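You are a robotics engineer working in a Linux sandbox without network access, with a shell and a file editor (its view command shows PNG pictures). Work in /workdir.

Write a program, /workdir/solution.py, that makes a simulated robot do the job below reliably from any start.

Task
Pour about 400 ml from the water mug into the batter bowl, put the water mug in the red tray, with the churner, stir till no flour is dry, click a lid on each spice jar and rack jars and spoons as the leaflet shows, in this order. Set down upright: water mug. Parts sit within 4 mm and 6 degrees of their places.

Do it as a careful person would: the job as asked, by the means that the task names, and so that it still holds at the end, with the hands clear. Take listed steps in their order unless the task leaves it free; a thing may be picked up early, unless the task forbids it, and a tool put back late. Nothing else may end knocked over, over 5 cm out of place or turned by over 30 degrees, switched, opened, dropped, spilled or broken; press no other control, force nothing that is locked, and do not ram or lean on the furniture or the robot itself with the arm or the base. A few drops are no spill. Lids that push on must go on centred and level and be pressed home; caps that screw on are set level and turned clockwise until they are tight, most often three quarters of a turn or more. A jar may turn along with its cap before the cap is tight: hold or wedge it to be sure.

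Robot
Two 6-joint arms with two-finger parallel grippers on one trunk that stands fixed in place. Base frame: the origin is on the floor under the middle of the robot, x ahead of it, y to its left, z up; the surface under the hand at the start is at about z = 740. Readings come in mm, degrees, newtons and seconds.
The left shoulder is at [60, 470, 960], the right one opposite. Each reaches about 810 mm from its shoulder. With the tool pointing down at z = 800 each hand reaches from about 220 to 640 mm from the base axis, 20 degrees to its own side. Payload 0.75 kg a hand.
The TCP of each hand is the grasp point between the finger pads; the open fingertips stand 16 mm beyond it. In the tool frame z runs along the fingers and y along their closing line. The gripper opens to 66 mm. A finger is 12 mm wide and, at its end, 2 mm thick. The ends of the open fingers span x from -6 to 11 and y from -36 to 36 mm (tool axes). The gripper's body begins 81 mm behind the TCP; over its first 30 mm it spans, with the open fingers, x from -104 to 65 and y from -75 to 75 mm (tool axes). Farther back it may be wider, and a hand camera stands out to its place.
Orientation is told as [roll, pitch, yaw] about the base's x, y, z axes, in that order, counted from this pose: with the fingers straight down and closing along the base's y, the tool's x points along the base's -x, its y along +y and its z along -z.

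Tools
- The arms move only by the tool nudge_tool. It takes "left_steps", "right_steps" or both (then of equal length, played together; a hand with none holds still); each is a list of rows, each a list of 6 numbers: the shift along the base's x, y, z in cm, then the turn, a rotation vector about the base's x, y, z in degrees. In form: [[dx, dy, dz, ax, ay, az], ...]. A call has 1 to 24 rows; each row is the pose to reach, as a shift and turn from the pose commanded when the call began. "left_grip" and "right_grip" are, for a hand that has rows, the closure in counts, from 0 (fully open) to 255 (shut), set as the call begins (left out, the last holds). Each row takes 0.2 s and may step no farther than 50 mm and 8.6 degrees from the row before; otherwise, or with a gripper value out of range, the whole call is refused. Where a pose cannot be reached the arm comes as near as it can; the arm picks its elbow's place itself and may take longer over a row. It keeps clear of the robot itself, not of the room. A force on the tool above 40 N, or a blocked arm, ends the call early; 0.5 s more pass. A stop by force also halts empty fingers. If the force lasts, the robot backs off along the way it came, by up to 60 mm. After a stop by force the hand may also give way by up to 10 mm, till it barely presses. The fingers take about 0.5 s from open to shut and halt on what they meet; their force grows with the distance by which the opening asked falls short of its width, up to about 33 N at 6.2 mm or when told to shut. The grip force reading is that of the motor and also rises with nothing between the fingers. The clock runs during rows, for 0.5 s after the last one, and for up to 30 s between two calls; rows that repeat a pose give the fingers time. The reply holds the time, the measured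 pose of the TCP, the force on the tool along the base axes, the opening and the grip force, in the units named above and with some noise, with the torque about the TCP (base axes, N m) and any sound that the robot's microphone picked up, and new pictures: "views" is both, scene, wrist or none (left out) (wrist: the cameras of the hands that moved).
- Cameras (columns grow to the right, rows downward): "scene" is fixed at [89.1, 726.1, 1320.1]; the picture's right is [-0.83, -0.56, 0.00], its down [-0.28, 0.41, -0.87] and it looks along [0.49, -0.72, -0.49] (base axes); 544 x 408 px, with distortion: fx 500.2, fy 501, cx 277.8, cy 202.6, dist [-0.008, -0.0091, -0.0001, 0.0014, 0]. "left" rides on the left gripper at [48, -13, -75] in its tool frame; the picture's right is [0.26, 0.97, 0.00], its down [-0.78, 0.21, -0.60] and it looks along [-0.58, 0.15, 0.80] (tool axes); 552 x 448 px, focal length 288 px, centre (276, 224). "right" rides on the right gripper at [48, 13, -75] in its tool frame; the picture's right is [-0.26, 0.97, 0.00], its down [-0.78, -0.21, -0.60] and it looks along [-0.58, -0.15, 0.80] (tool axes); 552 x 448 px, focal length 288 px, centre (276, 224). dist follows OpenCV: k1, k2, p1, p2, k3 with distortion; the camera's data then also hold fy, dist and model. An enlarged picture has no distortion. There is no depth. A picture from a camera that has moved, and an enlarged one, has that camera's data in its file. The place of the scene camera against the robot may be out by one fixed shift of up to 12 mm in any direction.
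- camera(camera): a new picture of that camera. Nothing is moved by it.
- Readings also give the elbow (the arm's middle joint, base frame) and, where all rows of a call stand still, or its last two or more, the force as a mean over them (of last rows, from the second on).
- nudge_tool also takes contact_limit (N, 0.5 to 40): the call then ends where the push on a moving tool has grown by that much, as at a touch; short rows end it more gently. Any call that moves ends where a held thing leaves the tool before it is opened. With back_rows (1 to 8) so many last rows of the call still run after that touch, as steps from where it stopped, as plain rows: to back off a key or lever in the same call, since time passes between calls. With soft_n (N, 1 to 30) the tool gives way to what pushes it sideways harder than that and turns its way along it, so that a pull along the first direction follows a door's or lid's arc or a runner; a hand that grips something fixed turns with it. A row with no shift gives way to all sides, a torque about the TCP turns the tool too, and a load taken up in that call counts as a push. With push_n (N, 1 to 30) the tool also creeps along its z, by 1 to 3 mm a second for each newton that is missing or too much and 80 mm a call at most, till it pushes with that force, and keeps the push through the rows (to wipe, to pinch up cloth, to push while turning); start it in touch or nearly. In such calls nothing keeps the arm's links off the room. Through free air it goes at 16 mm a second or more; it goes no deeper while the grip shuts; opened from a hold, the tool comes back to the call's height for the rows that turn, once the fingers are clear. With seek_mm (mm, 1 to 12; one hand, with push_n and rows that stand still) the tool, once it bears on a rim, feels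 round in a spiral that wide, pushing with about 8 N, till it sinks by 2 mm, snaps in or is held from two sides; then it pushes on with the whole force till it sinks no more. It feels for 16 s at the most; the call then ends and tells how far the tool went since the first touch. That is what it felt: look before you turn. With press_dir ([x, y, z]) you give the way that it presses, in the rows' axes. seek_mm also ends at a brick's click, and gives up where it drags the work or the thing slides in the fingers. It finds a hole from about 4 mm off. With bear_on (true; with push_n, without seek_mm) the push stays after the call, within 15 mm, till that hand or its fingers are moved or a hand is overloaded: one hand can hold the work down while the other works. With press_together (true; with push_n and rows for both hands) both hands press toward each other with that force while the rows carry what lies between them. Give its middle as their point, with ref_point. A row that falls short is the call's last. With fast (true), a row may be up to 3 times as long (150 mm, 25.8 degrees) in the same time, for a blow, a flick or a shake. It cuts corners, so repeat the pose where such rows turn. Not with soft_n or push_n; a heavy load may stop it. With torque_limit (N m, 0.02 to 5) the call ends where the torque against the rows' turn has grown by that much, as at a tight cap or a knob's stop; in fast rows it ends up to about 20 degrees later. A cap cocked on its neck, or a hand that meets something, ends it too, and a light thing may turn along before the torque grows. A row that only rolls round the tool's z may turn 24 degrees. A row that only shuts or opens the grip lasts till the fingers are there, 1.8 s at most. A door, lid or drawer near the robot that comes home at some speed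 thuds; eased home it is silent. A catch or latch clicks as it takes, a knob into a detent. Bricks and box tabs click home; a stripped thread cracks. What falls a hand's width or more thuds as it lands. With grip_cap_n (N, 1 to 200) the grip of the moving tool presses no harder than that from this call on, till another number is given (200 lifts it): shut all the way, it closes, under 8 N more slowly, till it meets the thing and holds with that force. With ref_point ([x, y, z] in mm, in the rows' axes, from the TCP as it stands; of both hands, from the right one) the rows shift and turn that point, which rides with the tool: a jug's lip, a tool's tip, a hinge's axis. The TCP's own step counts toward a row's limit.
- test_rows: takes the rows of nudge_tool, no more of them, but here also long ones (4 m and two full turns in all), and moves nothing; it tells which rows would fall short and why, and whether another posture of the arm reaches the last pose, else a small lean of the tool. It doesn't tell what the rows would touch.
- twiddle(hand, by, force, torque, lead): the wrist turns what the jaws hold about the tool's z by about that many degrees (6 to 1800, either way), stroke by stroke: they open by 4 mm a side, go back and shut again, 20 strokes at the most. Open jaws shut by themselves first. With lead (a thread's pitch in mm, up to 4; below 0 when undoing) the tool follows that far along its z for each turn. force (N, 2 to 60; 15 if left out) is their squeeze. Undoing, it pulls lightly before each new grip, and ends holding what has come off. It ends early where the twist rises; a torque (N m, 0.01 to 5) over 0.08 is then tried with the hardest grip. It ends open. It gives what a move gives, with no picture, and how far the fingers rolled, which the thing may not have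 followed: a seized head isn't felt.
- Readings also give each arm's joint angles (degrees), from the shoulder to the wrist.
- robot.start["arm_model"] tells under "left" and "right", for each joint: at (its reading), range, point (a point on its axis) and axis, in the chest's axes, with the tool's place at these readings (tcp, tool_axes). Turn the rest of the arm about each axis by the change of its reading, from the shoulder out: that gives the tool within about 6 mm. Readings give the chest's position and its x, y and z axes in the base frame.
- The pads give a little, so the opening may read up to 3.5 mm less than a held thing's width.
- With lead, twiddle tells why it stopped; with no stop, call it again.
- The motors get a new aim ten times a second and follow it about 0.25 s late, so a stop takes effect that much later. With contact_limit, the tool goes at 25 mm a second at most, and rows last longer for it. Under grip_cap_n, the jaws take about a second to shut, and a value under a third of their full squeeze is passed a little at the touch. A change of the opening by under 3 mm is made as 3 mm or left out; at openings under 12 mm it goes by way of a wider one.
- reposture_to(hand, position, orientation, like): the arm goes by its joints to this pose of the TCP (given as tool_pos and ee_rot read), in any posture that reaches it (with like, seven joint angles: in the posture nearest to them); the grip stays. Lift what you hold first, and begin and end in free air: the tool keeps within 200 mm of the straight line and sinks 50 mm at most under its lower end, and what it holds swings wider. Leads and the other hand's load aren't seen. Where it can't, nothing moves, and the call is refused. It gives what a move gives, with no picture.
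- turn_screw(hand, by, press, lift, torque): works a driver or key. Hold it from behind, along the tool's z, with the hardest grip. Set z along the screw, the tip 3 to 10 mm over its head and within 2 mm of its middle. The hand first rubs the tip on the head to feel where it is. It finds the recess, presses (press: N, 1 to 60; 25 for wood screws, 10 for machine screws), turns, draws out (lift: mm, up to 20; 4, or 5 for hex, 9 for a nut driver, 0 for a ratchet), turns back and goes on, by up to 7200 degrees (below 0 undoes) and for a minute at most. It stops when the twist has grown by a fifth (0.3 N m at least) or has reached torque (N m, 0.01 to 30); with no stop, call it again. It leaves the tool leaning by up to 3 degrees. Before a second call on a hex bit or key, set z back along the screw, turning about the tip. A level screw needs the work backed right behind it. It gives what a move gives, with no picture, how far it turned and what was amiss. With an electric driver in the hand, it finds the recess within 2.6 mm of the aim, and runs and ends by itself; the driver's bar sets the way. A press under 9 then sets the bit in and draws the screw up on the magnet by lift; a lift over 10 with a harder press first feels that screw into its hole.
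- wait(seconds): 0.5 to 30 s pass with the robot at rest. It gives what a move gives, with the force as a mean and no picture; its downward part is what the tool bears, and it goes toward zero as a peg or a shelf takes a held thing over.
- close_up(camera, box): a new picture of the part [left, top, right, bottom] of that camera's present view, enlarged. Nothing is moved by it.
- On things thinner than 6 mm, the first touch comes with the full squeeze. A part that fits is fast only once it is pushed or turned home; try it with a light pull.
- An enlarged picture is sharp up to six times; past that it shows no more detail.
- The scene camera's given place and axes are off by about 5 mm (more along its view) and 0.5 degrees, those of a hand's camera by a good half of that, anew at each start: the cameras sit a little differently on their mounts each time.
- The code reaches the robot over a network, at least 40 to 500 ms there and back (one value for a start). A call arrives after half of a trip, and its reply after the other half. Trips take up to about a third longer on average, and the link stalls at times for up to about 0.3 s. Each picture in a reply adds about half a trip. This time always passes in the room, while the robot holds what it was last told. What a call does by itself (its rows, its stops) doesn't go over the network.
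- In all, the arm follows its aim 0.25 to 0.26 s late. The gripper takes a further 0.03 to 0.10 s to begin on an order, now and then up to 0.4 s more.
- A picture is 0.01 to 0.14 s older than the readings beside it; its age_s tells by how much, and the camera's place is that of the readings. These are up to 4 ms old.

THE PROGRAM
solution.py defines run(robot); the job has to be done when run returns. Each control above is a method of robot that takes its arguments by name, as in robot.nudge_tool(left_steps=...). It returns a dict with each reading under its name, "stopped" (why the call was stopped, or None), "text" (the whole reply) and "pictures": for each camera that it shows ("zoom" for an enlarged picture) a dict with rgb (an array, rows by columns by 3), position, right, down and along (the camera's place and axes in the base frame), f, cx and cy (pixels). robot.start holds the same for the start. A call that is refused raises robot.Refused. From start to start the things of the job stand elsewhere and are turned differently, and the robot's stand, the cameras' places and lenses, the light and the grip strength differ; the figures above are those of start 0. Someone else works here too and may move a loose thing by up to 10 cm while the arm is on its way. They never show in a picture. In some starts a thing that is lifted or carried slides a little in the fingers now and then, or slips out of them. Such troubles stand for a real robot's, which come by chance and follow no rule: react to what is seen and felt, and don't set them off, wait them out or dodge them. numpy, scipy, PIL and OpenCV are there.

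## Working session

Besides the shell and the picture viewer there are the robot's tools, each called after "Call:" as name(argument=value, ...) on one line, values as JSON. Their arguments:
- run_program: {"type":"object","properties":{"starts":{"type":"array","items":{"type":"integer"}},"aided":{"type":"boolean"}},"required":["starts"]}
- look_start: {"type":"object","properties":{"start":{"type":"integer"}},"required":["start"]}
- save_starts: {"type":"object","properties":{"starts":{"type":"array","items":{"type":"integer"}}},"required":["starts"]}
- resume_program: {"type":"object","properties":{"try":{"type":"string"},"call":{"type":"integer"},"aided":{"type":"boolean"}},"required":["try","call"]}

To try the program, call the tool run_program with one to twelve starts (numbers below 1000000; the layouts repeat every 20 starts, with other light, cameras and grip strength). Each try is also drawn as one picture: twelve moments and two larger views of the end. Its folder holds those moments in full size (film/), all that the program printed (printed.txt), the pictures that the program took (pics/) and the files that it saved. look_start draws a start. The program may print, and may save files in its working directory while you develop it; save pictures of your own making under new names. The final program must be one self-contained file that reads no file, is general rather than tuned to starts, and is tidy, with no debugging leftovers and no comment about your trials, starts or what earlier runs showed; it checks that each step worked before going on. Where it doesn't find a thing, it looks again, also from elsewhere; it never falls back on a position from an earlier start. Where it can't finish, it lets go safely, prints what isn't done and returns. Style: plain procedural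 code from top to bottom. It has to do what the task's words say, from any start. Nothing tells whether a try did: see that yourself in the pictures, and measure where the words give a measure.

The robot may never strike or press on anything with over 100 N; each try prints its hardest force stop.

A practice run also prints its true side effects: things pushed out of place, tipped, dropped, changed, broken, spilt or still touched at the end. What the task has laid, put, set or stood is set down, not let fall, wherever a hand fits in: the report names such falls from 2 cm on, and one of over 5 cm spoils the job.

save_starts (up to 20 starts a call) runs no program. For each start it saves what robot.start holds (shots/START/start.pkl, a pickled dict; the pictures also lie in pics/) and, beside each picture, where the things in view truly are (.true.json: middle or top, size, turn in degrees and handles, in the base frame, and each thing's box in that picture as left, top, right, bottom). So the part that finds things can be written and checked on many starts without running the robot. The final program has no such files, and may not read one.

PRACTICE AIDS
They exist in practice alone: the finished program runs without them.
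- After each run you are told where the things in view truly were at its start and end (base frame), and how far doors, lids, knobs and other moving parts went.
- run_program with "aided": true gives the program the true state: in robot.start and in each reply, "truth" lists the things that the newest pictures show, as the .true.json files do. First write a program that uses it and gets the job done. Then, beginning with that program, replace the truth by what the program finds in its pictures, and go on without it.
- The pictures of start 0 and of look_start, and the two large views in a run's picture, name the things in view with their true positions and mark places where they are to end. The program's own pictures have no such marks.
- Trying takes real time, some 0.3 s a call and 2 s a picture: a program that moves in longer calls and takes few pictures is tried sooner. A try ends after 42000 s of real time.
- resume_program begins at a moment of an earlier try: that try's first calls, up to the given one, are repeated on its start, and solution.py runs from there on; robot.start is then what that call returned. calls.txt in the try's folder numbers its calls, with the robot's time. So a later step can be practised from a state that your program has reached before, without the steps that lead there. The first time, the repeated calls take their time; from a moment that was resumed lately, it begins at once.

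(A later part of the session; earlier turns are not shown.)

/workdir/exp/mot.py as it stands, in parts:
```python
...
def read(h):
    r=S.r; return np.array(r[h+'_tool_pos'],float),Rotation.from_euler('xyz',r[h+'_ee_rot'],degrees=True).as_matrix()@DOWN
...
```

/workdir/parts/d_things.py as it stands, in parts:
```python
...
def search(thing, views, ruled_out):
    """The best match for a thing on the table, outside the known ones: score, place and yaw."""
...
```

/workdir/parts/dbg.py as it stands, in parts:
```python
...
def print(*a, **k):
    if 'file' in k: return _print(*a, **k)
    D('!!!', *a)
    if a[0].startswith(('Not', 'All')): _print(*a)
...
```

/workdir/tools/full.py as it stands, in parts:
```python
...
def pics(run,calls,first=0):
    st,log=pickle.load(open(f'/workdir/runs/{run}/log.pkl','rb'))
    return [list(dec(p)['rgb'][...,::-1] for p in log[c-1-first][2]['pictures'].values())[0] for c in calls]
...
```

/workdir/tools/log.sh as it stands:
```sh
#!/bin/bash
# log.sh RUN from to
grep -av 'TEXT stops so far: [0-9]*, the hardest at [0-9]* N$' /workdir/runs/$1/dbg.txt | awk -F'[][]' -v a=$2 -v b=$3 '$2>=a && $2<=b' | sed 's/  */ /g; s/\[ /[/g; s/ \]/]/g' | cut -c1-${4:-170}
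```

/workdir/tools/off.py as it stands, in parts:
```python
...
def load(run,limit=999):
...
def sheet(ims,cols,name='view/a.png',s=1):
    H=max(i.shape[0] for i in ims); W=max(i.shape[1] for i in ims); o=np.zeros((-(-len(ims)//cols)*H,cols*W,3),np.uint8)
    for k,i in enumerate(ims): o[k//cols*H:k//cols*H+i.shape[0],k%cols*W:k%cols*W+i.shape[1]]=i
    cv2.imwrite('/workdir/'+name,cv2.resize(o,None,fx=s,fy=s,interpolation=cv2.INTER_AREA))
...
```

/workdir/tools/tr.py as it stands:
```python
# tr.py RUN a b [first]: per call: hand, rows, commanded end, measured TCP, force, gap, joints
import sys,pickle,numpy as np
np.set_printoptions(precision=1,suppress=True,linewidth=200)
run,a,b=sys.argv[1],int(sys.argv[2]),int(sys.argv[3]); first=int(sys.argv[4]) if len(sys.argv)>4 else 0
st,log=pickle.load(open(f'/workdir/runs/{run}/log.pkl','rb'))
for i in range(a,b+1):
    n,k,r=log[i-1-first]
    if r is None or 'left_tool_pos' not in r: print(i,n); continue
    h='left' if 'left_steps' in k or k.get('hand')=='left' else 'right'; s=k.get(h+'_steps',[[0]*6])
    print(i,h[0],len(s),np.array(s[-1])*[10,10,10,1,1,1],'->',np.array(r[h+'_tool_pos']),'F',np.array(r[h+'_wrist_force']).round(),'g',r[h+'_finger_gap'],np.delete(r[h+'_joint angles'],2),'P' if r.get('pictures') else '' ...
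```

```bash
cd /workdir; cat > /tmp/k.py <<'E'
import re,sys,glob,numpy as np
np.set_printoptions(precision=1,suppress=True,linewidth=200)
A=[]
for f in sorted(glob.glob('/workdir/runs/02[13]_start*/dbg.txt')):
    held=None; k=0
    for l in open(f):
        m=re.match(r'\[(\d+)\] GRIP (lid \d|\w+) \w tilt(\d+)',l)
        if m: name,tilt,held=m[2],int(m[3]),False
        elif ' gap ' in l and ' off ' in l: held=True; k=0
        elif 'lower' in l or '!!!' in l: held=False
        elif held and 'sight '+name in l and 'match' in l and not name.startswith('spoon'):
            g=re.search(r'match (\S+) shown (\S+) \[(.*?)\] \[(.*?)\]',l); k+=1
            A.append((f.split('/')[-2],int(l[1:l.index(']')]),name,tilt,k,float(g[1]),np.array(g[3].split(),float),np.array(g[4].split(),float)))
A=[a for a in A if not (a[0].endswith('43') and a[1]>900)]
for kind in (True,False):
  for t in (0,10,20,28,35,42):
    for k in (1,2):
        X=[a for a in A if a[2].startswith('lid')==kind and a[3]==t and a[4]==k]
        if X: Y=np.array([np.r_[a[6],a[7][1]] for a in X]); print('lid' if kind else 'jar',t,k,len(X),'match %.2f'%np.mean([a[5] for a in X]),np.median(Y,0),Y.std(0))
for a in A:
    if a[3]<40 and (np.linalg.norm(a[6]-[1 if a[4]==1 else 0,0,0])>2.2 or a[5]<0.45): print(*a)
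E
python /tmp/k.py; for s in 40 41 42 43 44 45 46 47 48 49 51 57; do awk '/PUT lid/{if(n)printf "%d ",n; n=0; on=1} /GRIP/{on=0} on&&/lower 11.5/{n++} END{print n}' runs/023_start$s/dbg.txt; done
```

```text
lid 0 1 84 match 0.92 [ 0.2 -0.2  0.   0. ] [0.6 0.4 0.5 0. ]
lid 0 2 84 match 0.88 [ 0.1  0.  -0.1 -0.4] [0.5 0.3 0.5 0.5]
lid 10 1 12 match 0.89 [ 0.5 -0.2  0.2  0. ] [0.9 0.7 0.3 0. ]
lid 10 2 12 match 0.83 [-0.1  0.2  0.3 -0.4] [1.  0.5 1.3 1.2]
lid 20 1 6 match 0.70 [ 0.8 -0.4  0.4  0. ] [1.  0.6 0.3 0. ]
lid 20 2 5 match 0.85 [ 0.1  0.1  0.4 -0.7] [1.2 0.4 0.7 0.4]
lid 28 1 1 match 0.88 [ 1.7 -0.3  0.6  0. ] [0. 0. 0. 0.]
lid 28 2 1 match 0.82 [-1.   0.3 -0.5 -0.4] [0. 0. 0. 0.]
lid 35 1 3 match 0.94 [1.  0.  0.6 0. ] [1.1 0.5 0.2 0. ]
lid 35 2 3 match 0.72 [-0.1 -0.1  0.  -0.2] [0.4 0.3 0.1 0.3]
lid 42 1 2 match 0.69 [ 1.4 -0.   0.3  0. ] [0.2 0.5 0.1 0. ]
lid 42 2 2 match 0.50 [-0.2 -0.3 -0.5 -0.9] [0.  0.5 0.  0.4]
jar 0 1 11 match 0.82 [0.1 0.2 0.1 0. ] [0.6 0.4 0.3 0. ]
jar 0 2 1 match 0.72 [-0.3  0.   0.7  0.2] [0. 0. 0. 0.]
jar 10 1 16 match 0.92 [ 0.6 -0.1  0.1  0. ] [0.8 0.5 0.4 0. ]
jar 10 2 14 match 0.76 [ 0.7 -0.1  0.2 -0.2] [0.8 0.5 0.3 0.8]
jar 20 1 26 match 0.88 [ 0.8 -0.5  0.2  0. ] [0.7 0.8 0.3 0. ]
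jar 20 2 20 match 0.74 [ 0.4 -0.1 -0.1 -0.5] [0.7 0.3 0.3 0.7]
jar 28 1 20 match 0.86 [ 1.5 -0.3  0.   0. ] [0.7 0.5 0.4 0. ]
jar 28 2 19 match 0.79 [ 0.4 -0.1 -0.1 -0.2] [0.7 0.2 0.3 0.4]
jar 35 1 11 match 0.80 [ 1.3 -0.1  0.   0. ] [0.6 0.7 0.3 0.1]
jar 35 2 9 match 0.72 [ 0.2 -0.1  0.1  0. ] [0.6 0.4 0.3 0.4]
jar 42 1 20 match 0.76 [1.  0.  0.4 0. ] [1.3 0.6 0.5 0.6]
jar 42 2 13 match 0.54 [ 0.3  0.3 -0.2 -2.6] [2.2 0.5 0.9 2.1]
021_start33 422 rack 30 1 1.0 [ 1.8 -3.3 -0.2] [-0.   0.   0.7]
021_start36 192 lid 5 0 1 0.84 [-1.3  0.2 -0.9] [-0.  0. -0.]
021_start37 599 coriander 10 2 0.76 [2.2 0.  0.6] [-0.  -2.9 -0. ]
021_start39 388 lid 6 20 1 0.22 [-0.1  0.7  0.5] [ 0. -0.  0.]
021_start39 393 lid 6 20 2 0.89 [ 2.  -0.4  1.6] [ 0.  -0.9 -0. ]
021_start39 453 rack 31 1 0.98 [ 2.3 -2.2  0.2] [-0.   0.   0.5]
023_start40 121 lid 5 35 1 0.88 [3.1 0.4 0.6] [-0. -0.  0.]
023_start40 433 rack 31 1 1.0 [-3.  -0.1 -0.3] [-0.  -0.   0.4]
023_start41 224 lid 1 10 2 0.58 [-2.7  0.5 -4.1] [0. 3. 0.]
023_start42 619 cumin 35 1 0.25 [ 0.3  0.5 -0.1] [0. 0. 0.]
023_start43 379 rack 31 1 0.73 [ 5.5  4.3 -0.4] [-0.  -0.  -7.7]
023_start44 666 coriander 10 2 0.71 [ 2.2 -0.1  0. ] [ 0.  -1.6 -0. ]
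023_start46 388 rack 20 1 0.94 [ 0.7 -2.6  0.5] [-0. -0. -0.]
023_start48 343 rack 20 1 0.98 [ 0.9 -3.1  0.3] [-0.  -0.   0.1]
023_start49 152 lid 5 20 2 0.88 [ 2.6 -0.3  0.7] [ 0.  -1.1 -0. ]
023_start51 559 cumin 20 2 0.35 [ 1.9 -0.2 -0.1] [-0.  -2.1 -0. ]
023_start57 218 lid 2 35 2 0.35 [ 0.4 -0.7  0.1] [ 0.  -0.8 -0. ]
023_start57 693 cumin 35 1 0.38 [ 0.9 -2.2  0.1] [ 0.  0. -0.]
1 1 1 1 1 1
1 1 1 1 1 8
1 1 1 1 1 1
1 1 1 1 1 1
1 1 1 1 1 1
1 1 1 1 1 1
1 1 1 1 1 1
1 1 1 1 1 1
1 1 1 1 1 1
1 1 1 1 1 1
1 1 1 1 1 1
1 1 1 1 1 1
```

```bash
cd /workdir; tools/log.sh 023_start41 205 275 150; cat > /tmp/v.py <<'E'
exec(open('/workdir/tools/full.py').read())
run='023_start41'; st,log=pickle.load(open(f'/workdir/runs/{run}/log.pkl','rb'))
C=[c for c in range(214,226) if log[c-1][2].get('pictures')]
for c in C: print(c,log[c-1][2]['right_finger_gap'],[ (t['name'],t['centre'],t.get('tilt'),t['foot_top_z']) for t in log[c-1][2]['truth'] if 'lid' in t['name'] and t['foot_top_z'][0]>745 and t['foot_top_z'][0]!=787])
P=pics(run,C[-3:])+pics('023_start44',[394,398])+pics('023_start57',[391])
sheet([(255*(p/255.)**.7).astype(np.uint8) for p in P],3,s=.9)
E
python /tmp/v.py
```

```text
[205] bear 7 65.1 [0.7 0.9 16.5] 46.7
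[206] bear 13 65.2 [1.3 0.9 19.3] 46.7
[207] TEXT heard: snap
[207] bear 18 62.4 [1.8 1. 18.4] 46.4
[208] bear 0 62.4 [-1.3 0.2 5.4] 46.4
[210] ===== close the cumin jar sim 462.1 cpu 45.8
[210] GRIP lid 1 r tilt10 sw0 c0.0 r381
[214] sight lid 1 match 0.93 shown 1.00 [-0.1 -0.1 0.1] [-0. -0. -0.] d 189.1
[214] seen lid 1 [441.9 -473.1] -3.6 TRUE [402.0, -281.0, 794.0] yaw 165.0 tilt 0 z [786.0, 801.0]
[216] sight lid 1 match 0.93 shown 1.00 [0. -0.2 0.2] [-0. -0. 0.] d 141.3
[216] sight lid 1 match 0.93 shown 1.00 [-0. -0.2 0.2] [-0. -0. 0.] d 141.3
[218] gap 47.0 off [0.7 -0. -0.4] [-3.1 0.1 2.4]
[220] sight lid 1 match 0.89 shown 0.60 [0.4 -0.5 0.3] [0. -0. -0.] d 109.5
[223] sight cumin match 0.67 shown 1.00 [-1.2 0.7 -0.5] [-0. -0. 5.6] d 232.0
[223] seen cumin [657.9 -524.4] 8.4 TRUE [661.0, -519.0, 769.0] yaw 92.0 tilt 0 z [740.0, 798.0]
[224] sight lid 1 match 0.58 shown 0.63 [-2.7 0.5 -4.1] [0. 3. 0.] d 109.6
[224] PUT lid 1 r tilt10 sw0 c0.0 r601
[232] lower 11.5 1.5 [-0.6 -0.3 16.4 0.1 -0.2] -> [2.2 -1.3 8. -0.7 0.2] [-3.3 0.5 6.8]
[238] lower 11.5 1.5 [-0.1 0.2 15.5 0.1 -0.] -> [2.7 1.2 7.4 -0.5 -0.] [0.6 -0.7 5.4]
[247] lower 11.5 1.5 [-0.7 -0.1 13. 0.2 0.2] -> [2.2 1. 7.5 -0.6 -0.2] [-4.4 0.9 6.4]
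[253] lower 11.5 1.5 [0.5 0.6 16.1 -0.2 -0.] -> [1.7 -0.6 7.4 -0.6 0.2] [0.1 -0.1 6.3]
[260] lower 11.5 1.5 [0. -0.9 17.1 -0.3 0.2] -> [3. 0.5 7.5 -0.9 -0.1] [-7.1 -0.3 6.2]
[266] lower 11.5 1.5 [-0.5 -0.1 16.9 0.2 0.2] -> [1.7 0.1 7.2 -0.6 -0.3] [-1.9 0. 4.4]
[273] lower 11.5 1.5 [-0.4 0.2 14.8 0.1 -0.1] -> [2.7 -0.2 7.3 -0.6 0.] [-3.1 0.4 8.]
214 57.4 [('steel jar lid', [296.0, 40.0, 794.0], 0, [786.0, 801.0]), ('steel jar lid', [486.0, -251.0, 794.0], 0, [786.0, 801.0]), ('steel jar lid', [402.0, -281.0, 794.0], 0, [786.0, 801.0])]
216 57.4 [('steel jar lid', [296.0, 40.0, 794.0], 0, [786.0, 801.0]), ('steel jar lid', [486.0, -251.0, 794.0], 0, [786.0, 801.0]), ('steel jar lid', [402.0, -281.0, 794.0], 0, [786.0, 801.0])]
220 47.0 [('steel jar lid', [296.0, 40.0, 794.0], 0, [786.0, 801.0]), ('steel jar lid', [486.0, -251.0, 794.0], 0, [786.0, 801.0]), ('steel jar lid', [402.0, -281.0, 794.0], 0, [786.0, 801.0])]
223 46.9 [('steel jar lid', [296.0, 40.0, 794.0], 0, [786.0, 801.0]), ('steel jar lid', [486.0, -251.0, 794.0], 0, [786.0, 801.0]), ('steel jar lid', [402.0, -281.0, 794.0], 0, [786.0, 801.0])]
224 46.9 [('steel jar lid', [296.0, 40.0, 794.0], 0, [786.0, 801.0]), ('steel jar lid', [486.0, -251.0, 794.0], 0, [786.0, 801.0]), ('steel jar lid', [402.0, -281.0, 794.0], 0, [786.0, 801.0])]
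```

View /workdir/view/a.png

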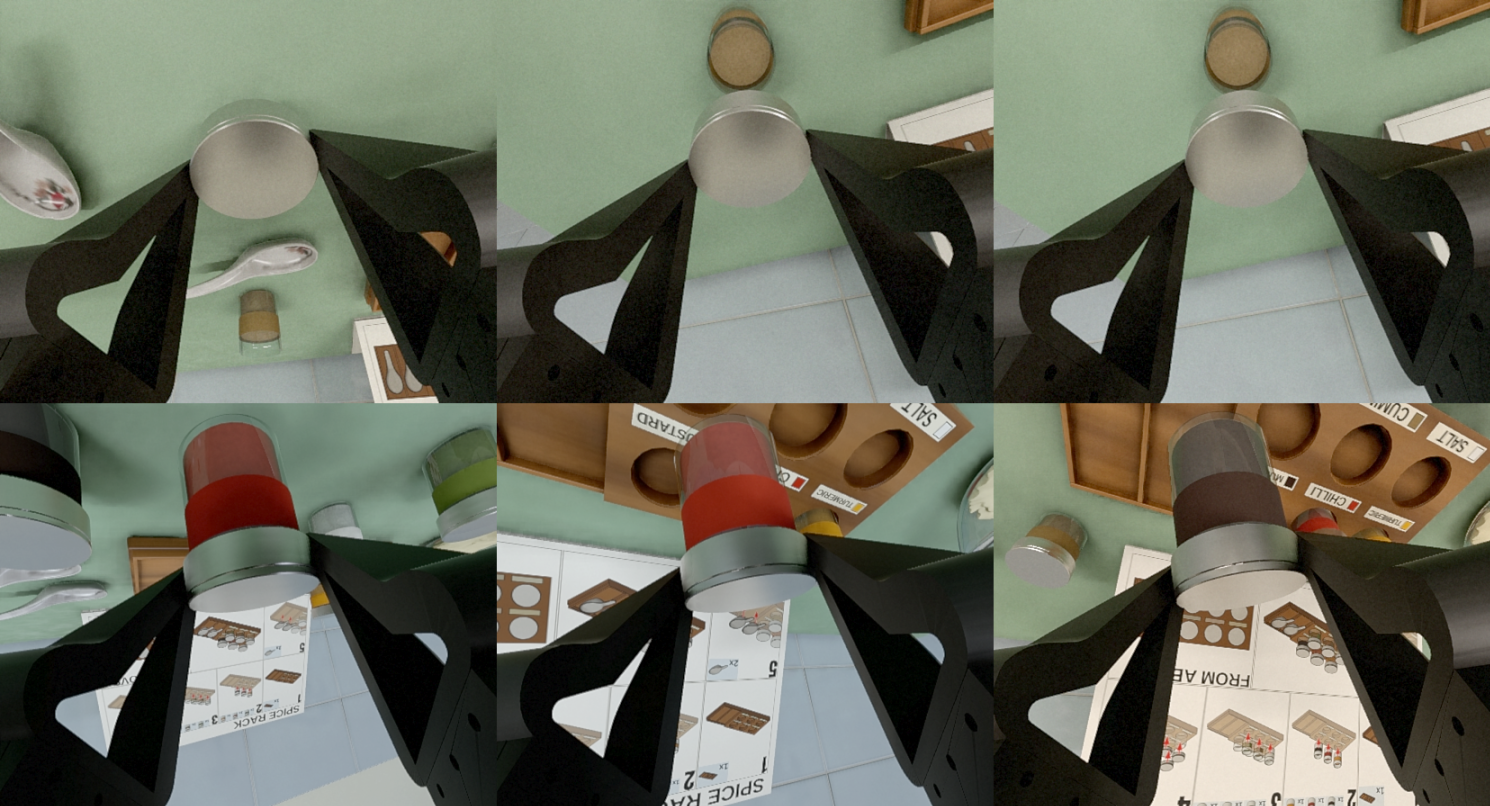

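```bash
cd /workdir; tools/log.sh 023_start40 600 681 165 | grep -v 'sight rack\|=====\|no hand'; echo;  tools/log.sh 023_start51 615 690 165 | grep -v 'sight rack'; echo; tools/log.sh 023_start57 760 866 165 | grep -v '=====\|not been'
```

```text
[600] sight coriander match 0.88 shown 0.53 [1.9 -0.3 0.4] [-0. -0. -0.] d 134.7
[603] seen rack [656.6 -192.] -84.6 TRUE [653.0, -189.0, 754.0] yaw -84.0 tilt 0 z [740.0, 768.0]
[604] sight coriander match 0.88 shown 0.57 [0.5 -0.4 -0.2] [0. -0.5 -0.] d 135.1
[604] PUT coriander r tilt20 sw24 c0.1 r628
[613] lower 15.0 5.0 [-0.6 -0.5 16.5 0.1 0.2] -> [0.2 -0.4 6. 0. 0.] [1.3 0.5 2.1]
[616] lower 2.0 -2 [0.2 -0.4 6. 0. 0.] -> [-0.3 0.3 -0.9 -0. -0.1] [0.2 -0.2 3.]
[620] sight coriander match 0.90 shown 1.00 [-0.6 -0. 0.2] [0. -0. 0.] d 220.2
[620] seen coriander [629. -203.8] 48.9 TRUE [625.0, -201.0, 783.0] yaw 107.0 tilt 0 z [754.0, 812.0]
[624] sight spoon 1 match 0.98 shown 1.00 [0.4 -0.2 0.4] [-0. 0. -0.3] d 201.1
[624] seen spoon 1 [686.4 -485.7] -102.6 TRUE [684.0, -482.0, 758.0] yaw -104.0 tilt 1 z [739.0, 776.0]
[635] FIND 3 []
[635] turned spoon 1 [686.6 -485.5] -102.3 -> [671.8 -476.6] 174.1 TRUE [670.0, -474.0, 758.0] yaw 175.0 tilt 1 z [740.0, 776.0]
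[635] GRIP spoon 1 r tilt20 sw-5 c0.0 r611
[638] sight spoon 1 match 1.00 shown 0.91 [0.3 0.2 -0.] [0. 0. 0.3] d 220.7
[638] seen spoon 1 [671.5 -476.7] 174.3 TRUE [670.0, -474.0, 758.0] yaw 175.0 tilt 1 z [740.0, 776.0]
[641] sight spoon 1 match 1.00 shown 0.73 [0.4 0.1 0.2] [0. -0. 0.1] d 153.3
[643] gap 17.4 off [-1.5 0. -0.1] [-6.7 0.6 2.2]
[648] seen rack [656.6 -192.1] -84.6 TRUE [653.0, -189.0, 754.0] yaw -84.0 tilt 0 z [740.0, 768.0]
[648] PUT spoon 1 r tilt20 sw-13 c1.1 r637
[658] lower 9 -0.5 [0.4 0.4 16. -0.1 -0.4] -> [-0.5 0. 0.8 0.1 0.3] [-1.3 -0.5 2.5]
[662] sight spoon 1 match 1.00 shown 0.93 [-0.6 4.7 0.5] [-0. 0. 2.3] d 221.0
[662] seen spoon 1 [665.3 -271.] -172.3 TRUE [662.0, -268.0, 772.0] yaw -173.0 tilt 1 z [753.0, 790.0]
[662] !!! While trying to rack spoon 1: spoon 1 is off the middle of its slot.
[663] turned spoon 1 [665.3 -271.] -172.3 -> [665.3 -271.] -172.3 TRUE [662.0, -268.0, 772.0] yaw -173.0 tilt 1 z [753.0, 790.0]
[663] GRIP spoon 1 r tilt20 sw-10 c0.0 r637
[666] sight spoon 1 match 1.00 shown 0.91 [-0. -0.3 0.2] [-0. 0. -0.2] d 221.4
[666] seen spoon 1 [665.3 -270.9] -172.5 TRUE [662.0, -268.0, 772.0] yaw -173.0 tilt 1 z [753.0, 790.0]
[669] sight spoon 1 match 0.94 shown 0.75 [0.6 -0.1 -0.2] [-0. -0. 0.3] d 153.2
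[673] !!! While trying to rack spoon 1: the spoon 1 is not where it was.
[681] FIND 3 []
[681] turned spoon 1 [672.5 -266.7] -154.2 -> [672.5 -266.7] -154.2 TRUE [666.0, -264.0, 770.0] yaw -154.0 tilt 17 z [735.0, 805.0]
[681] turned spoon 1 [672.5 -266.7] -154.2 -> [672.5 -266.7] -154.2 TRUE [666.0, -264.0, 770.0] yaw -154.0 tilt 17 z [735.0, 805.0]
[681] turned spoon 1 [672.5 -266.7] -154.2 -> [672.5 -266.7] -154.2 TRUE [666.0, -264.0, 770.0] yaw -154.0 tilt 17 z [735.0, 805.0]
[681] turned spoon 1 [672.5 -266.7] -154.2 -> [672.5 -266.7] -154.2 TRUE [666.0, -264.0, 770.0] yaw -154.0 tilt 17 z [735.0, 805.0]
[681] turned spoon 2 [774.1 -438.7] -76.4 -> [774.1 -438.7] -76.4 TRUE [772.0, -436.0, 758.0] yaw -78.0 tilt 1 z [739.0, 776.0]
[681] turned spoon 2 [774.1 -438.7] -76.4 -> [774.1 -438.7] -76.4 TRUE [772.0, -436.0, 758.0] yaw -78.0 tilt 1 z [739.0, 776.0]
[681] turned spoon 2 [774.1 -438.7] -76.4 -> [774.1 -438.7] -76.4 TRUE [772.0, -436.0, 758.0] yaw -78.0 tilt 1 z [739.0, 776.0]
[681] turned spoon 2 [774.1 -438.7] -76.4 -> [774.1 -438.7] -76.4 TRUE [772.0, -436.0, 758.0] yaw -78.0 tilt 1 z [739.0, 776.0]
[681] turned spoon 2 [774.1 -438.7] -76.4 -> [774.1 -438.7] -76.4 TRUE [772.0, -436.0, 758.0] yaw -78.0 tilt 1 z [739.0, 776.0]
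[681] turned spoon 2 [774.1 -438.7] -76.4 -> [774.1 -438.7] -76.4 TRUE [772.0, -436.0, 758.0] yaw -78.0 tilt 1 z [739.0, 776.0]

[618] seen rack [602.1 -140.4] -86.7 TRUE [603.0, -136.0, 754.0] yaw -86.0 tilt 0 z [740.0, 768.0]
[618] PUT spoon 2 r tilt10 sw-21 c2.8 r603
[625] lower 9 -0.5 [-0.7 -0.3 15.3 0.3 0.3] -> [-0.9 -0.2 -0.6 0.2 -0.] [4. 1.7 5.6]
[630] sight spoon 2 match 1.00 shown 0.98 [1.3 1.2 0.3] [-0. 0. 1.4] d 252.6
[630] seen spoon 2 [606.2 -216.2] -175.4 TRUE [607.0, -212.0, 772.0] yaw -176.0 tilt 1 z [753.0, 790.0]
[630] ===== rack spoon 1 sim 1263.8 cpu 57.6
[630] turned spoon 1 [721.5 -440.1] -13.5 -> [721.5 -440.1] -13.5 TRUE [725.0, -436.0, 758.0] yaw -13.0 tilt 1 z [739.0, 776.0]
[630] GRIP spoon 1 r tilt30 sw-16 c2.8 r662
[634] sight spoon 1 match 1.00 shown 1.00 [0.9 0.3 -0.] [-0. -0. 0.1] d 184.1
[634] seen spoon 1 [722.4 -440.] -13.4 TRUE [725.0, -436.0, 758.0] yaw -13.0 tilt 1 z [739.0, 776.0]
[637] sight spoon 1 match 0.97 shown 0.73 [-0.1 -0.2 -0.5] [0. -0. -0.1] d 119.8
[640] gap 18.0 off [0.4 0.2 -0.5] [-12.4 -2.6 2.5]
[641] PUT spoon 1 r tilt30 sw135 c1.6 r479
[650] lower 9 -0.5 [0.6 -0. 14.1 -0.2 -0.1] -> [0.5 -0.2 0.3 -0. 0.1] [1.4 -1.3 5.1]
[652] GRIP spoon 1 r tilt0 sw-44 c0.2 r479
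[656] sight spoon 1 match 1.00 shown 0.84 [1.6 1.2 -0.1] [-0. -0. -0.3] d 194.1
[656] seen spoon 1 [527.9 -563.6] 123.3 TRUE [530.0, -561.0, 758.0] yaw 123.0 tilt 1 z [740.0, 776.0]
[658] sight spoon 1 match 0.97 shown 0.75 [-0.2 0.1 -0.6] [-0. -0. 0.3] d 145.1
[662] gap 17.1 off [-0.8 -0.1 -0.] [-1.9 1. 2.7]
[667] seen rack [602.2 -140.4] -86.7 TRUE [603.0, -136.0, 754.0] yaw -86.0 tilt 0 z [740.0, 768.0]
[667] PUT spoon 1 r tilt0 sw-16 c1.8 r585
[669] !!! While trying to rack spoon 1: the spoon 1 is not in the fingers.
[678] FIND 3 [('spoon 1', 'lost')]

[761] lower 2.0 -2 [0.5 -0.6 7.2 -0.1 -0.] -> [-0.4 -0.2 -0.3 0.2 0.] [0.3 -0.8 3.]
[765] sight coriander match 0.90 shown 1.00 [0.5 0.2 0.1] [0. -0. 0.] d 227.9
[765] seen coriander [591.1 -186.8] 44.0 TRUE [586.0, -182.0, 783.0] yaw 74.0 tilt 0 z [754.0, 812.0]
[765] turned spoon 2 [339.6 -158.8] 86.1 -> [339.6 -158.8] 86.1 TRUE [334.0, -156.0, 758.0] yaw 86.0 tilt 1 z [739.0, 776.0]
[765] GRIP spoon 2 r tilt0 sw38 c0.1 r418
[769] sight spoon 2 match 1.00 shown 1.00 [-0. 0.6 0.8] [-0. -0. -0.4] d 200.9
[769] seen spoon 2 [339.1 -158.7] 85.8 TRUE [334.0, -156.0, 758.0] yaw 86.0 tilt 1 z [739.0, 776.0]
[773] sight spoon 2 match 0.97 shown 0.68 [0.5 -0. 0.1] [0. -0. -0.4] d 143.4
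[775] gap 17.4 off [0.9 -0.1 -1.2] [1. 1.5 4.9]
[780] sight rack match 0.40 shown 0.43 [0.3 -0.3 -0.1] [0. -0. -0.] d 279.4
[782] sight rack match 0.43 shown 0.61 [0.5 -0. 0.1] [0. 0. -0.] d 348.2
[782] !!! While trying to rack spoon 2: the rack is not where it was.
[795] FIND 3 [('rack', 'lost')]
[825] FIND 10 [('rack', 'lost')]
[854] FIND 10 [('rack', 'lost')]
[854] PUT spoon 2 r tilt0 sw37 c0.1 r418
[856] !!! While trying to rack spoon 2: the spoon 2 is not in the fingers.
[866] FIND 3 [('rack', 'missing')]
```

```bash
cd /workdir; python tools/tr.py 023_start51 662 670;  python tools/tr.py 023_start57 853 857; python tools/tr.py 023_start40 656 673; cat > /tmp/v.py <<'E'
exec(open('/workdir/tools/full.py').read())
P=pics('023_start57',[780,782])+pics('023_start51',[667])+pics('023_start40',[648,662,669])
sheet([(255*(p/255.)**.8).astype(np.uint8) for p in P],3,s=1)
E
python /tmp/v.py
```

```text
662 r 4 [-0.  0. -0.  0.  0.  0.] -> [ 520.8 -548.9  768.3] F [-2.  1.  3.] g 17.1 [-9.7 38.8 90.1  0.1 51.2 48.7]  
663 r 5 [ 3.9 -0.7 49.7 -0.3 -1.7 -0. ] -> [ 521.2 -549.   803.8] F [ 0. -0. -4.] g 17.1 [-9.7 34.7 89.6  0.  55.6 48.7]  
664 r 5 [-2.8  0.5 67.9 -0.  -0.1 -0. ] -> [ 521.1 -549.2  872.1] F [ 1. -0. -5.] g 17.1 [-9.7 28.2 86.3  0.  65.4 48.6]  
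665 r 18 [ 31.8 345.1  89.7  -0.3   1.4  60.5] -> [ 558.7 -206.6  972.9] F [-9. -5. -3.] g 17.1 [ 27.6  53.1  21.4   0.7 105.8  25.9]  
666 r 3 [ 1.7 -3.7 14.6  0.3 -1.8 -0.9] -> [ 560.7 -209.   972. ] F [12.  6.  2.] g 17.1 [ 27.4  52.4  23.    0.3 104.5  25.9]  
667 r 1 [ 0.  0.  0.  0. -0. -0.] -> [ 560.7 -209.   972.2] F [13.  6.  2.] g 17.1 [ 27.4  52.3  23.    0.3 104.5  25.9] P 
668 r 10 [  35.7  -56.1 -169.1   -0.9    1.3    0.6] -> [ 593.3 -266.7  821.6] F [-3. -1.  2.] g 1.9 [20.8 53.8 49.2  0.2 76.7 19.2]  
669 r 3 [-0.2  2.  -0.5 -0.1  0.2  0.2] -> [ 592.8 -266.9  818. ] F [-11.  -5.  -0.] g 1.9 [20.8 54.6 48.5  0.2 77.3 19. ]  
670 r 4 [-0.  0.  0. -0.  0. -0.] -> [ 592.9 -266.9  818.1] F [-1. -1.  0.] g 25.1 [20.8 54.6 48.4  0.2 77.3 19. ]  
853 l 24 [-133.1   72.2    8.5  -29.    16.8   92. ] -> [ 419.8  479.9 1041.8] F [6. 0. 1.] g 66.1 [ -1.8  -5.7 100.6   0.3  76.  -63.9]  
854 l 18 [-88.2  23.8   4.2  -5.1  10.8  61.3] -> [ 331.8  503.  1050.3] F [4. 0. 0.] g 66.1 [ -7.2 -14.4 107.4   0.4  89.6  -7.6]  
855 r 23 [   0.8  364.6 -179.6   -0.4   -0.6   85.4] -> [ 336.9 -135.2  873.3] F [-5. -4. -1.] g 4.6 [ 49.6  22.7  95.3   1.9  62.3 -35.9]  
856 r 5 [ -2.   -2.1 -70.9  -0.6   0.3  -0.7] -> [ 336.  -135.8  805.8] F [-0.  1.  2.] g 4.6 [ 49.6  29.4  99.2   2.2  51.6 -36. ]  
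857 r 4 [ 0. -0.  0.  0.  0.  0.] -> [ 334.9 -135.5  804.8] F [-0. -0.  1.] g 24.6 [ 49.9  29.4  99.3   1.9  51.5 -35.5]  
656 r 2 [ 0.   0.  -3.2  0.  -0.  -0. ] -> [ 641.1 -265.2  788.7] F [0. 0. 2.] g 15.9 [20.9 51.6 63.1 -6.4 44.5 19.5]  
657 r 2 [ 0.   0.  -3.2  0.  -0.  -0. ] -> [ 641.5 -265.1  785.7] F [ 2. -0.  3.] g 16.3 [20.9 51.8 63.2 -6.4 44.  19.6]  
658 r 2 [-0.   0.1 -3.2  0.   0.  -0. ] -> [ 641.5 -264.8  783.4] F [-1. -0.  2.] g 16.3 [20.9 52.1 63.2 -6.4 43.7 19.7]  
659 r 4 [-0.  0. -0. -0.  0. -0.] -> [ 641.5 -264.9  782.5] F [-1. -0.  2.] g 32.2 [20.9 52.2 63.3 -6.4 43.6 19.7]  
660 r 7 [-22.8   0.7  81.6   0.8  -1.3   0.2] -> [ 619.7 -265.   846.7] F [11.  4. -3.] g 32.2 [21.7 41.8 70.1 -6.4 46.8 20.4]  
661 r 4 [ 9.1 -1.8 53.5 -0.2 -0.4  0.3] -> [ 626.5 -265.6  894.6] F [-0.  0. -5.] g 32.2 [21.4 40.2 63.4 -5.6 55.6 18.3]  
662 r 1 [ 0.  0.  0.  0. -0.  0.] -> [ 626.6 -265.6  895.1] F [ 1.  0. -3.] g 32.2 [21.4 40.1 63.3 -5.6 55.6 18.3] P 
663 r 6 [-1.5 -0.4 46.4  0.1 -0.2  0.2] -> [ 626.5 -266.2  940.1] F [ 1.  1. -4.] g 32.2 [21.3 38.3 58.  -5.2 62.9 17.5]  
664 r 4 [ 0.  0.  0.  0.  0. -0.] -> [ 626.7 -266.1  940.6] F [ 1.  1. -4.] g 32.2 [21.3 38.2 57.9 -5.2 63.  17.5]  
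665 r 4 [ -0.4  -7.5 -71.2  -1.1   2.2   2.1] -> [ 626.9 -272.7  894.8] F [1. 1. 3.] g 32.2 [20.4 39.6 64.3 -4.4 55.  14.5]  
666 r 1 [ 0.  0.  0.  0. -0.  0.] -> [ 626.8 -272.7  894.5] F [1. 0. 2.] g 32.2 [20.4 39.6 64.4 -4.4 55.  14.5] P 
667 r 4 [ -9.5   1.4 -11.3   0.6  -1.8  -0.2] -> [ 616.2 -274.8  865.1] F [10.  5. -1.] g 32.2 [20.6 39.1 71.3 -4.8 48.3 15.5]  
668 r 5 [ 19.    0.7 -63.9  -0.6   1.2  -0.4] -> [ 631.4 -271.   814.8] F [-8. -2.  2.] g 32.2 [20.5 46.8 67.  -5.6 45.5 16.3]  
669 r 1 [ 0. -0.  0. -0.  0.  0.] -> [ 631.6 -271.   814.8] F [-8. -3.  2.] g 32.2 [20.5 46.8 67.  -5.6 45.5 16.3] P 
670 r 5 [ 12.4   1.8 -31.3   0.3  -0.    0.2] -> [ 644.6 -269.8  782.2] F [-10.  -4.   2.] g 32.2 [20.2 52.5 62.5 -5.6 44.  16.4]  
671 r 4 [ 0.  0.  0.  0. -0.  0.] -> [ 644.8 -269.7  782.3] F [-8. -3.  2.] g 1.9 [20.2 52.6 62.5 -5.6 44.  16.2]  
672 r 4 [ 0.  0.  0.  0. -0.  0.] -> [ 645.1 -269.7  782.4] F [-8. -2.  2.] g 31.8 [20.2 52.6 62.4 -5.5 43.9 16.1]  
673 r 6 [-33.2  -1.2  93.2   0.4  -0.5   0.5] -> [ 616.5 -273.7  863.5] F [10.  4. -2.] g 31.8 [20.7 39.4 71.2 -4.9 48.2 15.9]  
```

View /workdir/view/a.png

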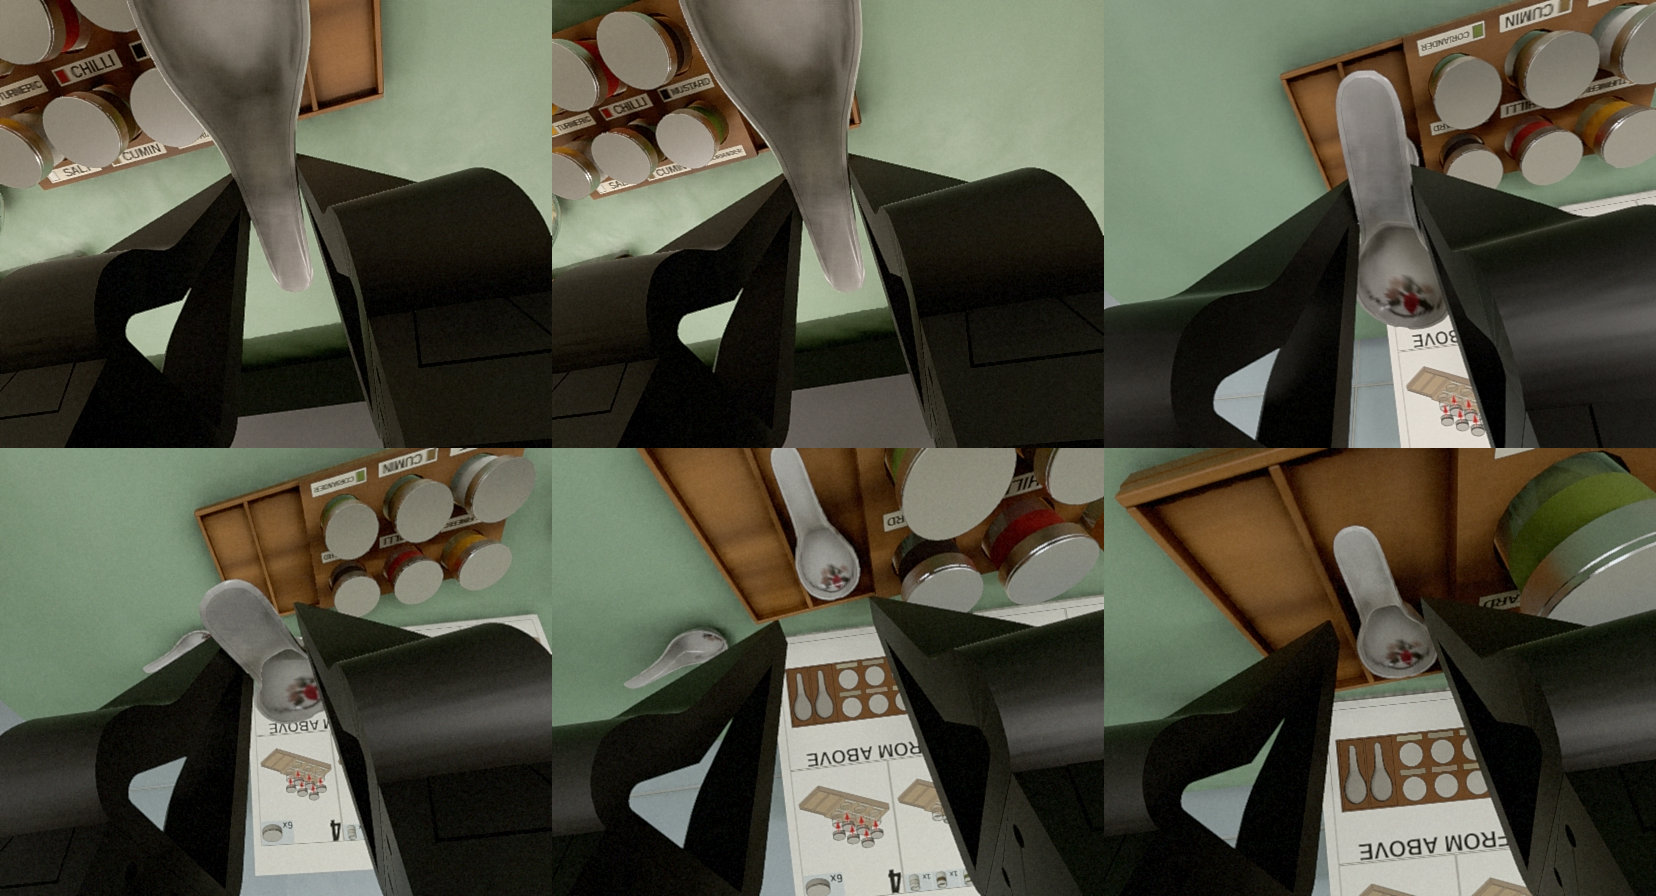

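```bash
cd /workdir; cat > /tmp/s.py <<'E'
import pickle,re,sys,glob,numpy as np
for run in sys.argv[1:]:
    st,log=pickle.load(open(f'/workdir/runs/{run}/log.pkl','rb'))
    L=open(f'/workdir/runs/{run}/dbg.txt').read().split('\n')
    for i,l in enumerate(L):
        m=re.match(r'\[(\d+)\] GRIP (spoon \d) (\w) tilt(\d+) sw(-?\d+) c\S+ r(\d+)',l)
        if m:
            nxt=next((j for j in range(i+1,len(L)) if 'GRIP' in L[j]),len(L)); g=[x for x in L[i:nxt] if ' gap ' in x]
            if not g: print(run[-2:],m[1],'FAILED GRIP',m[4],m[5],m[6]); continue
            n=int(g[0][1:g[0].index(']')]); h='right' if m[3]=='r' else 'left'; G=[]; t0=log[n-1][2]['t']
            for c in range(n,len(log)):
                r=log[c-1][2]
                if c>n and log[c-1][1].get(h+'_grip') is not None: break
                if r and 't' in r and h+'_finger_gap' in r: G.append((r['t']-t0,r[h+'_finger_gap']))
            G=np.array(G); s=[re.search(r'(\[[^\[]*\]) (\[[^\[]*\]) d',x) for x in L[i:nxt+2] if 'sight spoon' in x and int(x[1:x.index(']')])>n]
            f=np.interp([0,3,6,10,15,20,30],G[:,0],G[:,1],right=np.nan)
            print(run[-2:],n,'t%s sw%s r%s'%(m[4],m[5],m[6]),g[0].split('off')[1].split(']')[0],'|',' '.join('%.1f'%x for x in f if x==x),'end %.1f@%d'%(G[-1,1],G[-1,0]),s and s[0] and (s[0][1],s[0][2].split()[-1]))
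E
python /tmp/s.py 023_start4{0,1,2,3,4,5,6,7,8,9} 023_start5{1,7}
```

```text
40 643 t20 sw-5 r611  [-1.5  0.  -0.1 | 17.4 16.3 16.3 16.3 15.9 16.3 end 16.3@20 ('[-0.6  4.7  0.5]', '2.3]')
40 663 FAILED GRIP 20 -10 637
41 478 t10 sw-9 r377  [-0.1 -0.1  0.1 | 16.6 16.6 16.6 16.6 16.6 16.6 end 16.6@20 ('[-2.2 -0.5 -0. ]', '-0.2]')
41 501 t0 sw89 r507  [-1.1  0.  -0.7 | 17.9 17.9 17.9 17.9 17.9 17.9 end 17.8@23 ('[0.3 0.7 0.5]', '-0.9]')
42 712 t10 sw-9 r351  [-1.1  0.   1.5 | 18.0 18.0 18.0 18.0 17.9 17.9 17.9 end 17.9@40 ('[0.1 0.5 0.4]', '0.5]')
42 759 t20 sw-6 r634  [-0.4  0.1 -0.6 | 18.5 18.5 18.5 18.5 18.5 end 18.5@15 ('[ 1.  -0.2 -0.4]', '1.]')
42 788 t10 sw97 r551  [-0.8 -0.   0.5 | 18.4 18.4 18.4 18.4 18.4 18.4 end 18.4@22 ('[ 0.9 -0.4  0.4]', '-0.2]')
43 3800 FAILED GRIP 10 59 559
43 3830 t10 sw63 r506  [-0.7  0.3  0.5 | 17.2 17.1 16.6 16.3 16.3 14.8 end 14.8@24 ('[-5.  -3.3  0.5]', '9.3]')
43 3865 t10 sw-15 r615  [-1.9  0.2  1.2 | 17.6 17.6 17.6 17.6 17.4 end 17.4@19 ('[-0.3 -3.8  1. ]', '0.5]')
43 3895 t10 sw-24 r609  [ 2.  -0.1 -0.7 | 16.6 16.6 16.6 16.6 16.4 16.3 end 16.3@20 ('[-4.1 -1.2  0.9]', '5.8]')
43 3925 t10 sw-18 r613  [ 0.3 -0.1  0.5 | 15.3 15.3 15.1 4.3 4.3 4.3 end 4.3@21 ('[-2.3 -2.6  0.5]', '7.4]')
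43 3955 t10 sw-17 r610  [-0.4  0.  -0.1 | 18.0 18.0 18.0 18.0 17.6 17.5 end 17.2@28 ('[-5.3 -2.1  0.1]', '11.7]')
43 4010 t10 sw-13 r636  [-2.2  0.  -0.6 | 17.1 17.1 17.1 17.1 17.1 end 16.9@16 ('[-2.1 -4.9  0.3]', '0.5]')
43 4026 FAILED GRIP 0 -19 592
44 691 t10 sw93 r515  [-0.6  0.  -0.6 | 18.7 18.7 18.7 18.3 18.3 18.3 end 18.3@20 ('[-1.  -0.9 -0.1]', '-0.4]')
44 731 t0 sw1 r578  [-1.   0.2 -1.5 | 18.7 18.7 18.7 18.7 18.7 end 18.7@18 ('[ 1.4 -0.2  0.2]', '0.4]')
45 524 t10 sw67 r469  [-2.  -0.2  0.2 | 17.4 17.4 17.4 17.2 17.2 end 17.2@16 ('[-0.8  1.3 -0.1]', '-0.5]')
45 563 t10 sw2 r623  [-0.7 -0.1  0.9 | 18.1 18.1 18.1 18.1 18.1 end 18.1@17 ('[0.5 1.8 0.2]', '1.2]')
45 591 t0 sw-13 r581  [-1.7  0.1  0.2 | 17.9 17.8 17.8 17.8 end 17.8@13 ('[0.9 0.5 0.6]', '-1.1]')
46 687 t10 sw80 r582  [-1.8  0.1 -0.4 | 18.0 18.0 18.0 18.0 18.0 end 18.0@18 ('[ 0.4 -0.7  0.8]', '-0.4]')
46 742 t20 sw-14 r668  [-0.5  0.1  2.  | 18.7 18.7 18.7 18.7 18.7 end 18.7@19 ('[ 0.4 -0.4  0.4]', '-0.1]')
47 531 t10 sw42 r425  [-1.7 -0.1 -0.7 | 17.7 17.7 17.7 17.7 17.7 end 17.7@16 ('[-0.4  0.4 -0.4]', '-0.2]')
47 554 t10 sw-13 r592  [ 1.1  0.1 -0.1 | 17.9 17.9 17.9 17.9 17.9 end 17.9@15 ('[ 1.7 -0.7  0.1]', '-0.1]')
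47 575 t0 sw90 r528  [-1.7 -0.  -1.1 | 17.7 17.7 17.7 17.7 17.7 17.7 end 17.7@20 ('[0.5 0.8 0.3]', '1.]')
48 731 t10 sw-83 r426  [-1.7  0.2 -1.7 | 17.2 17.2 17.2 17.2 16.6 16.6 end 16.6@25 ('[-1.  -3.1  0.2]', '-5.5]')
48 760 t15 sw152 r603  [-1.3 -0.   0.2 | 19.5 19.5 19.5 19.5 19.5 end 19.5@18 ('[0.7 0.4 0.3]', '0.7]')
48 789 t0 sw-36 r530  [-1.7  0.   1.  | 18.3 18.3 18.3 18.3 18.1 end 18.1@19 ('[1.4 0.8 0.5]', '0.2]')
49 545 t10 sw100 r539  [-1.1  0.2  0.8 | 18.3 18.0 18.0 18.0 18.0 18.0 end 18.0@21 ('[-0.5 -1.3  0.4]', '0.6]')
49 586 t30 sw-11 r683  [-1.1  0.  -0.2 | 18.0 18.0 18.0 17.9 17.7 end 17.7@17 ('[ 1.1 -0.4  0.3]', '-0.4]')
51 323 t0 sw79 r541  [-2.2  0.  -1.  | 17.4 17.4 17.4 17.4 17.4 end 17.4@17 []
51 614 t10 sw0 r392  [-1.7  0.1  1.1 | 18.0 18.0 18.0 18.0 18.0 18.0 end 18.0@20 ('[1.3 1.2 0.3]', '1.4]')
51 640 t30 sw-16 r662  [ 0.4  0.2 -0.5 | 18.0 18.0 18.0 18.0 18.0 18.0 end 18.0@22 ('[ 1.6  1.2 -0.1]', '-0.3]')
51 662 t0 sw-44 r479  [-0.8 -0.1 -0.  | 17.1 17.1 17.1 17.1 1.9 end 1.9@16 []
57 775 t0 sw38 r418  [ 0.9 -0.1 -1.2 | 17.4 17.2 17.1 17.1 17.1 17.1 17.1 end 4.6@201 []
```

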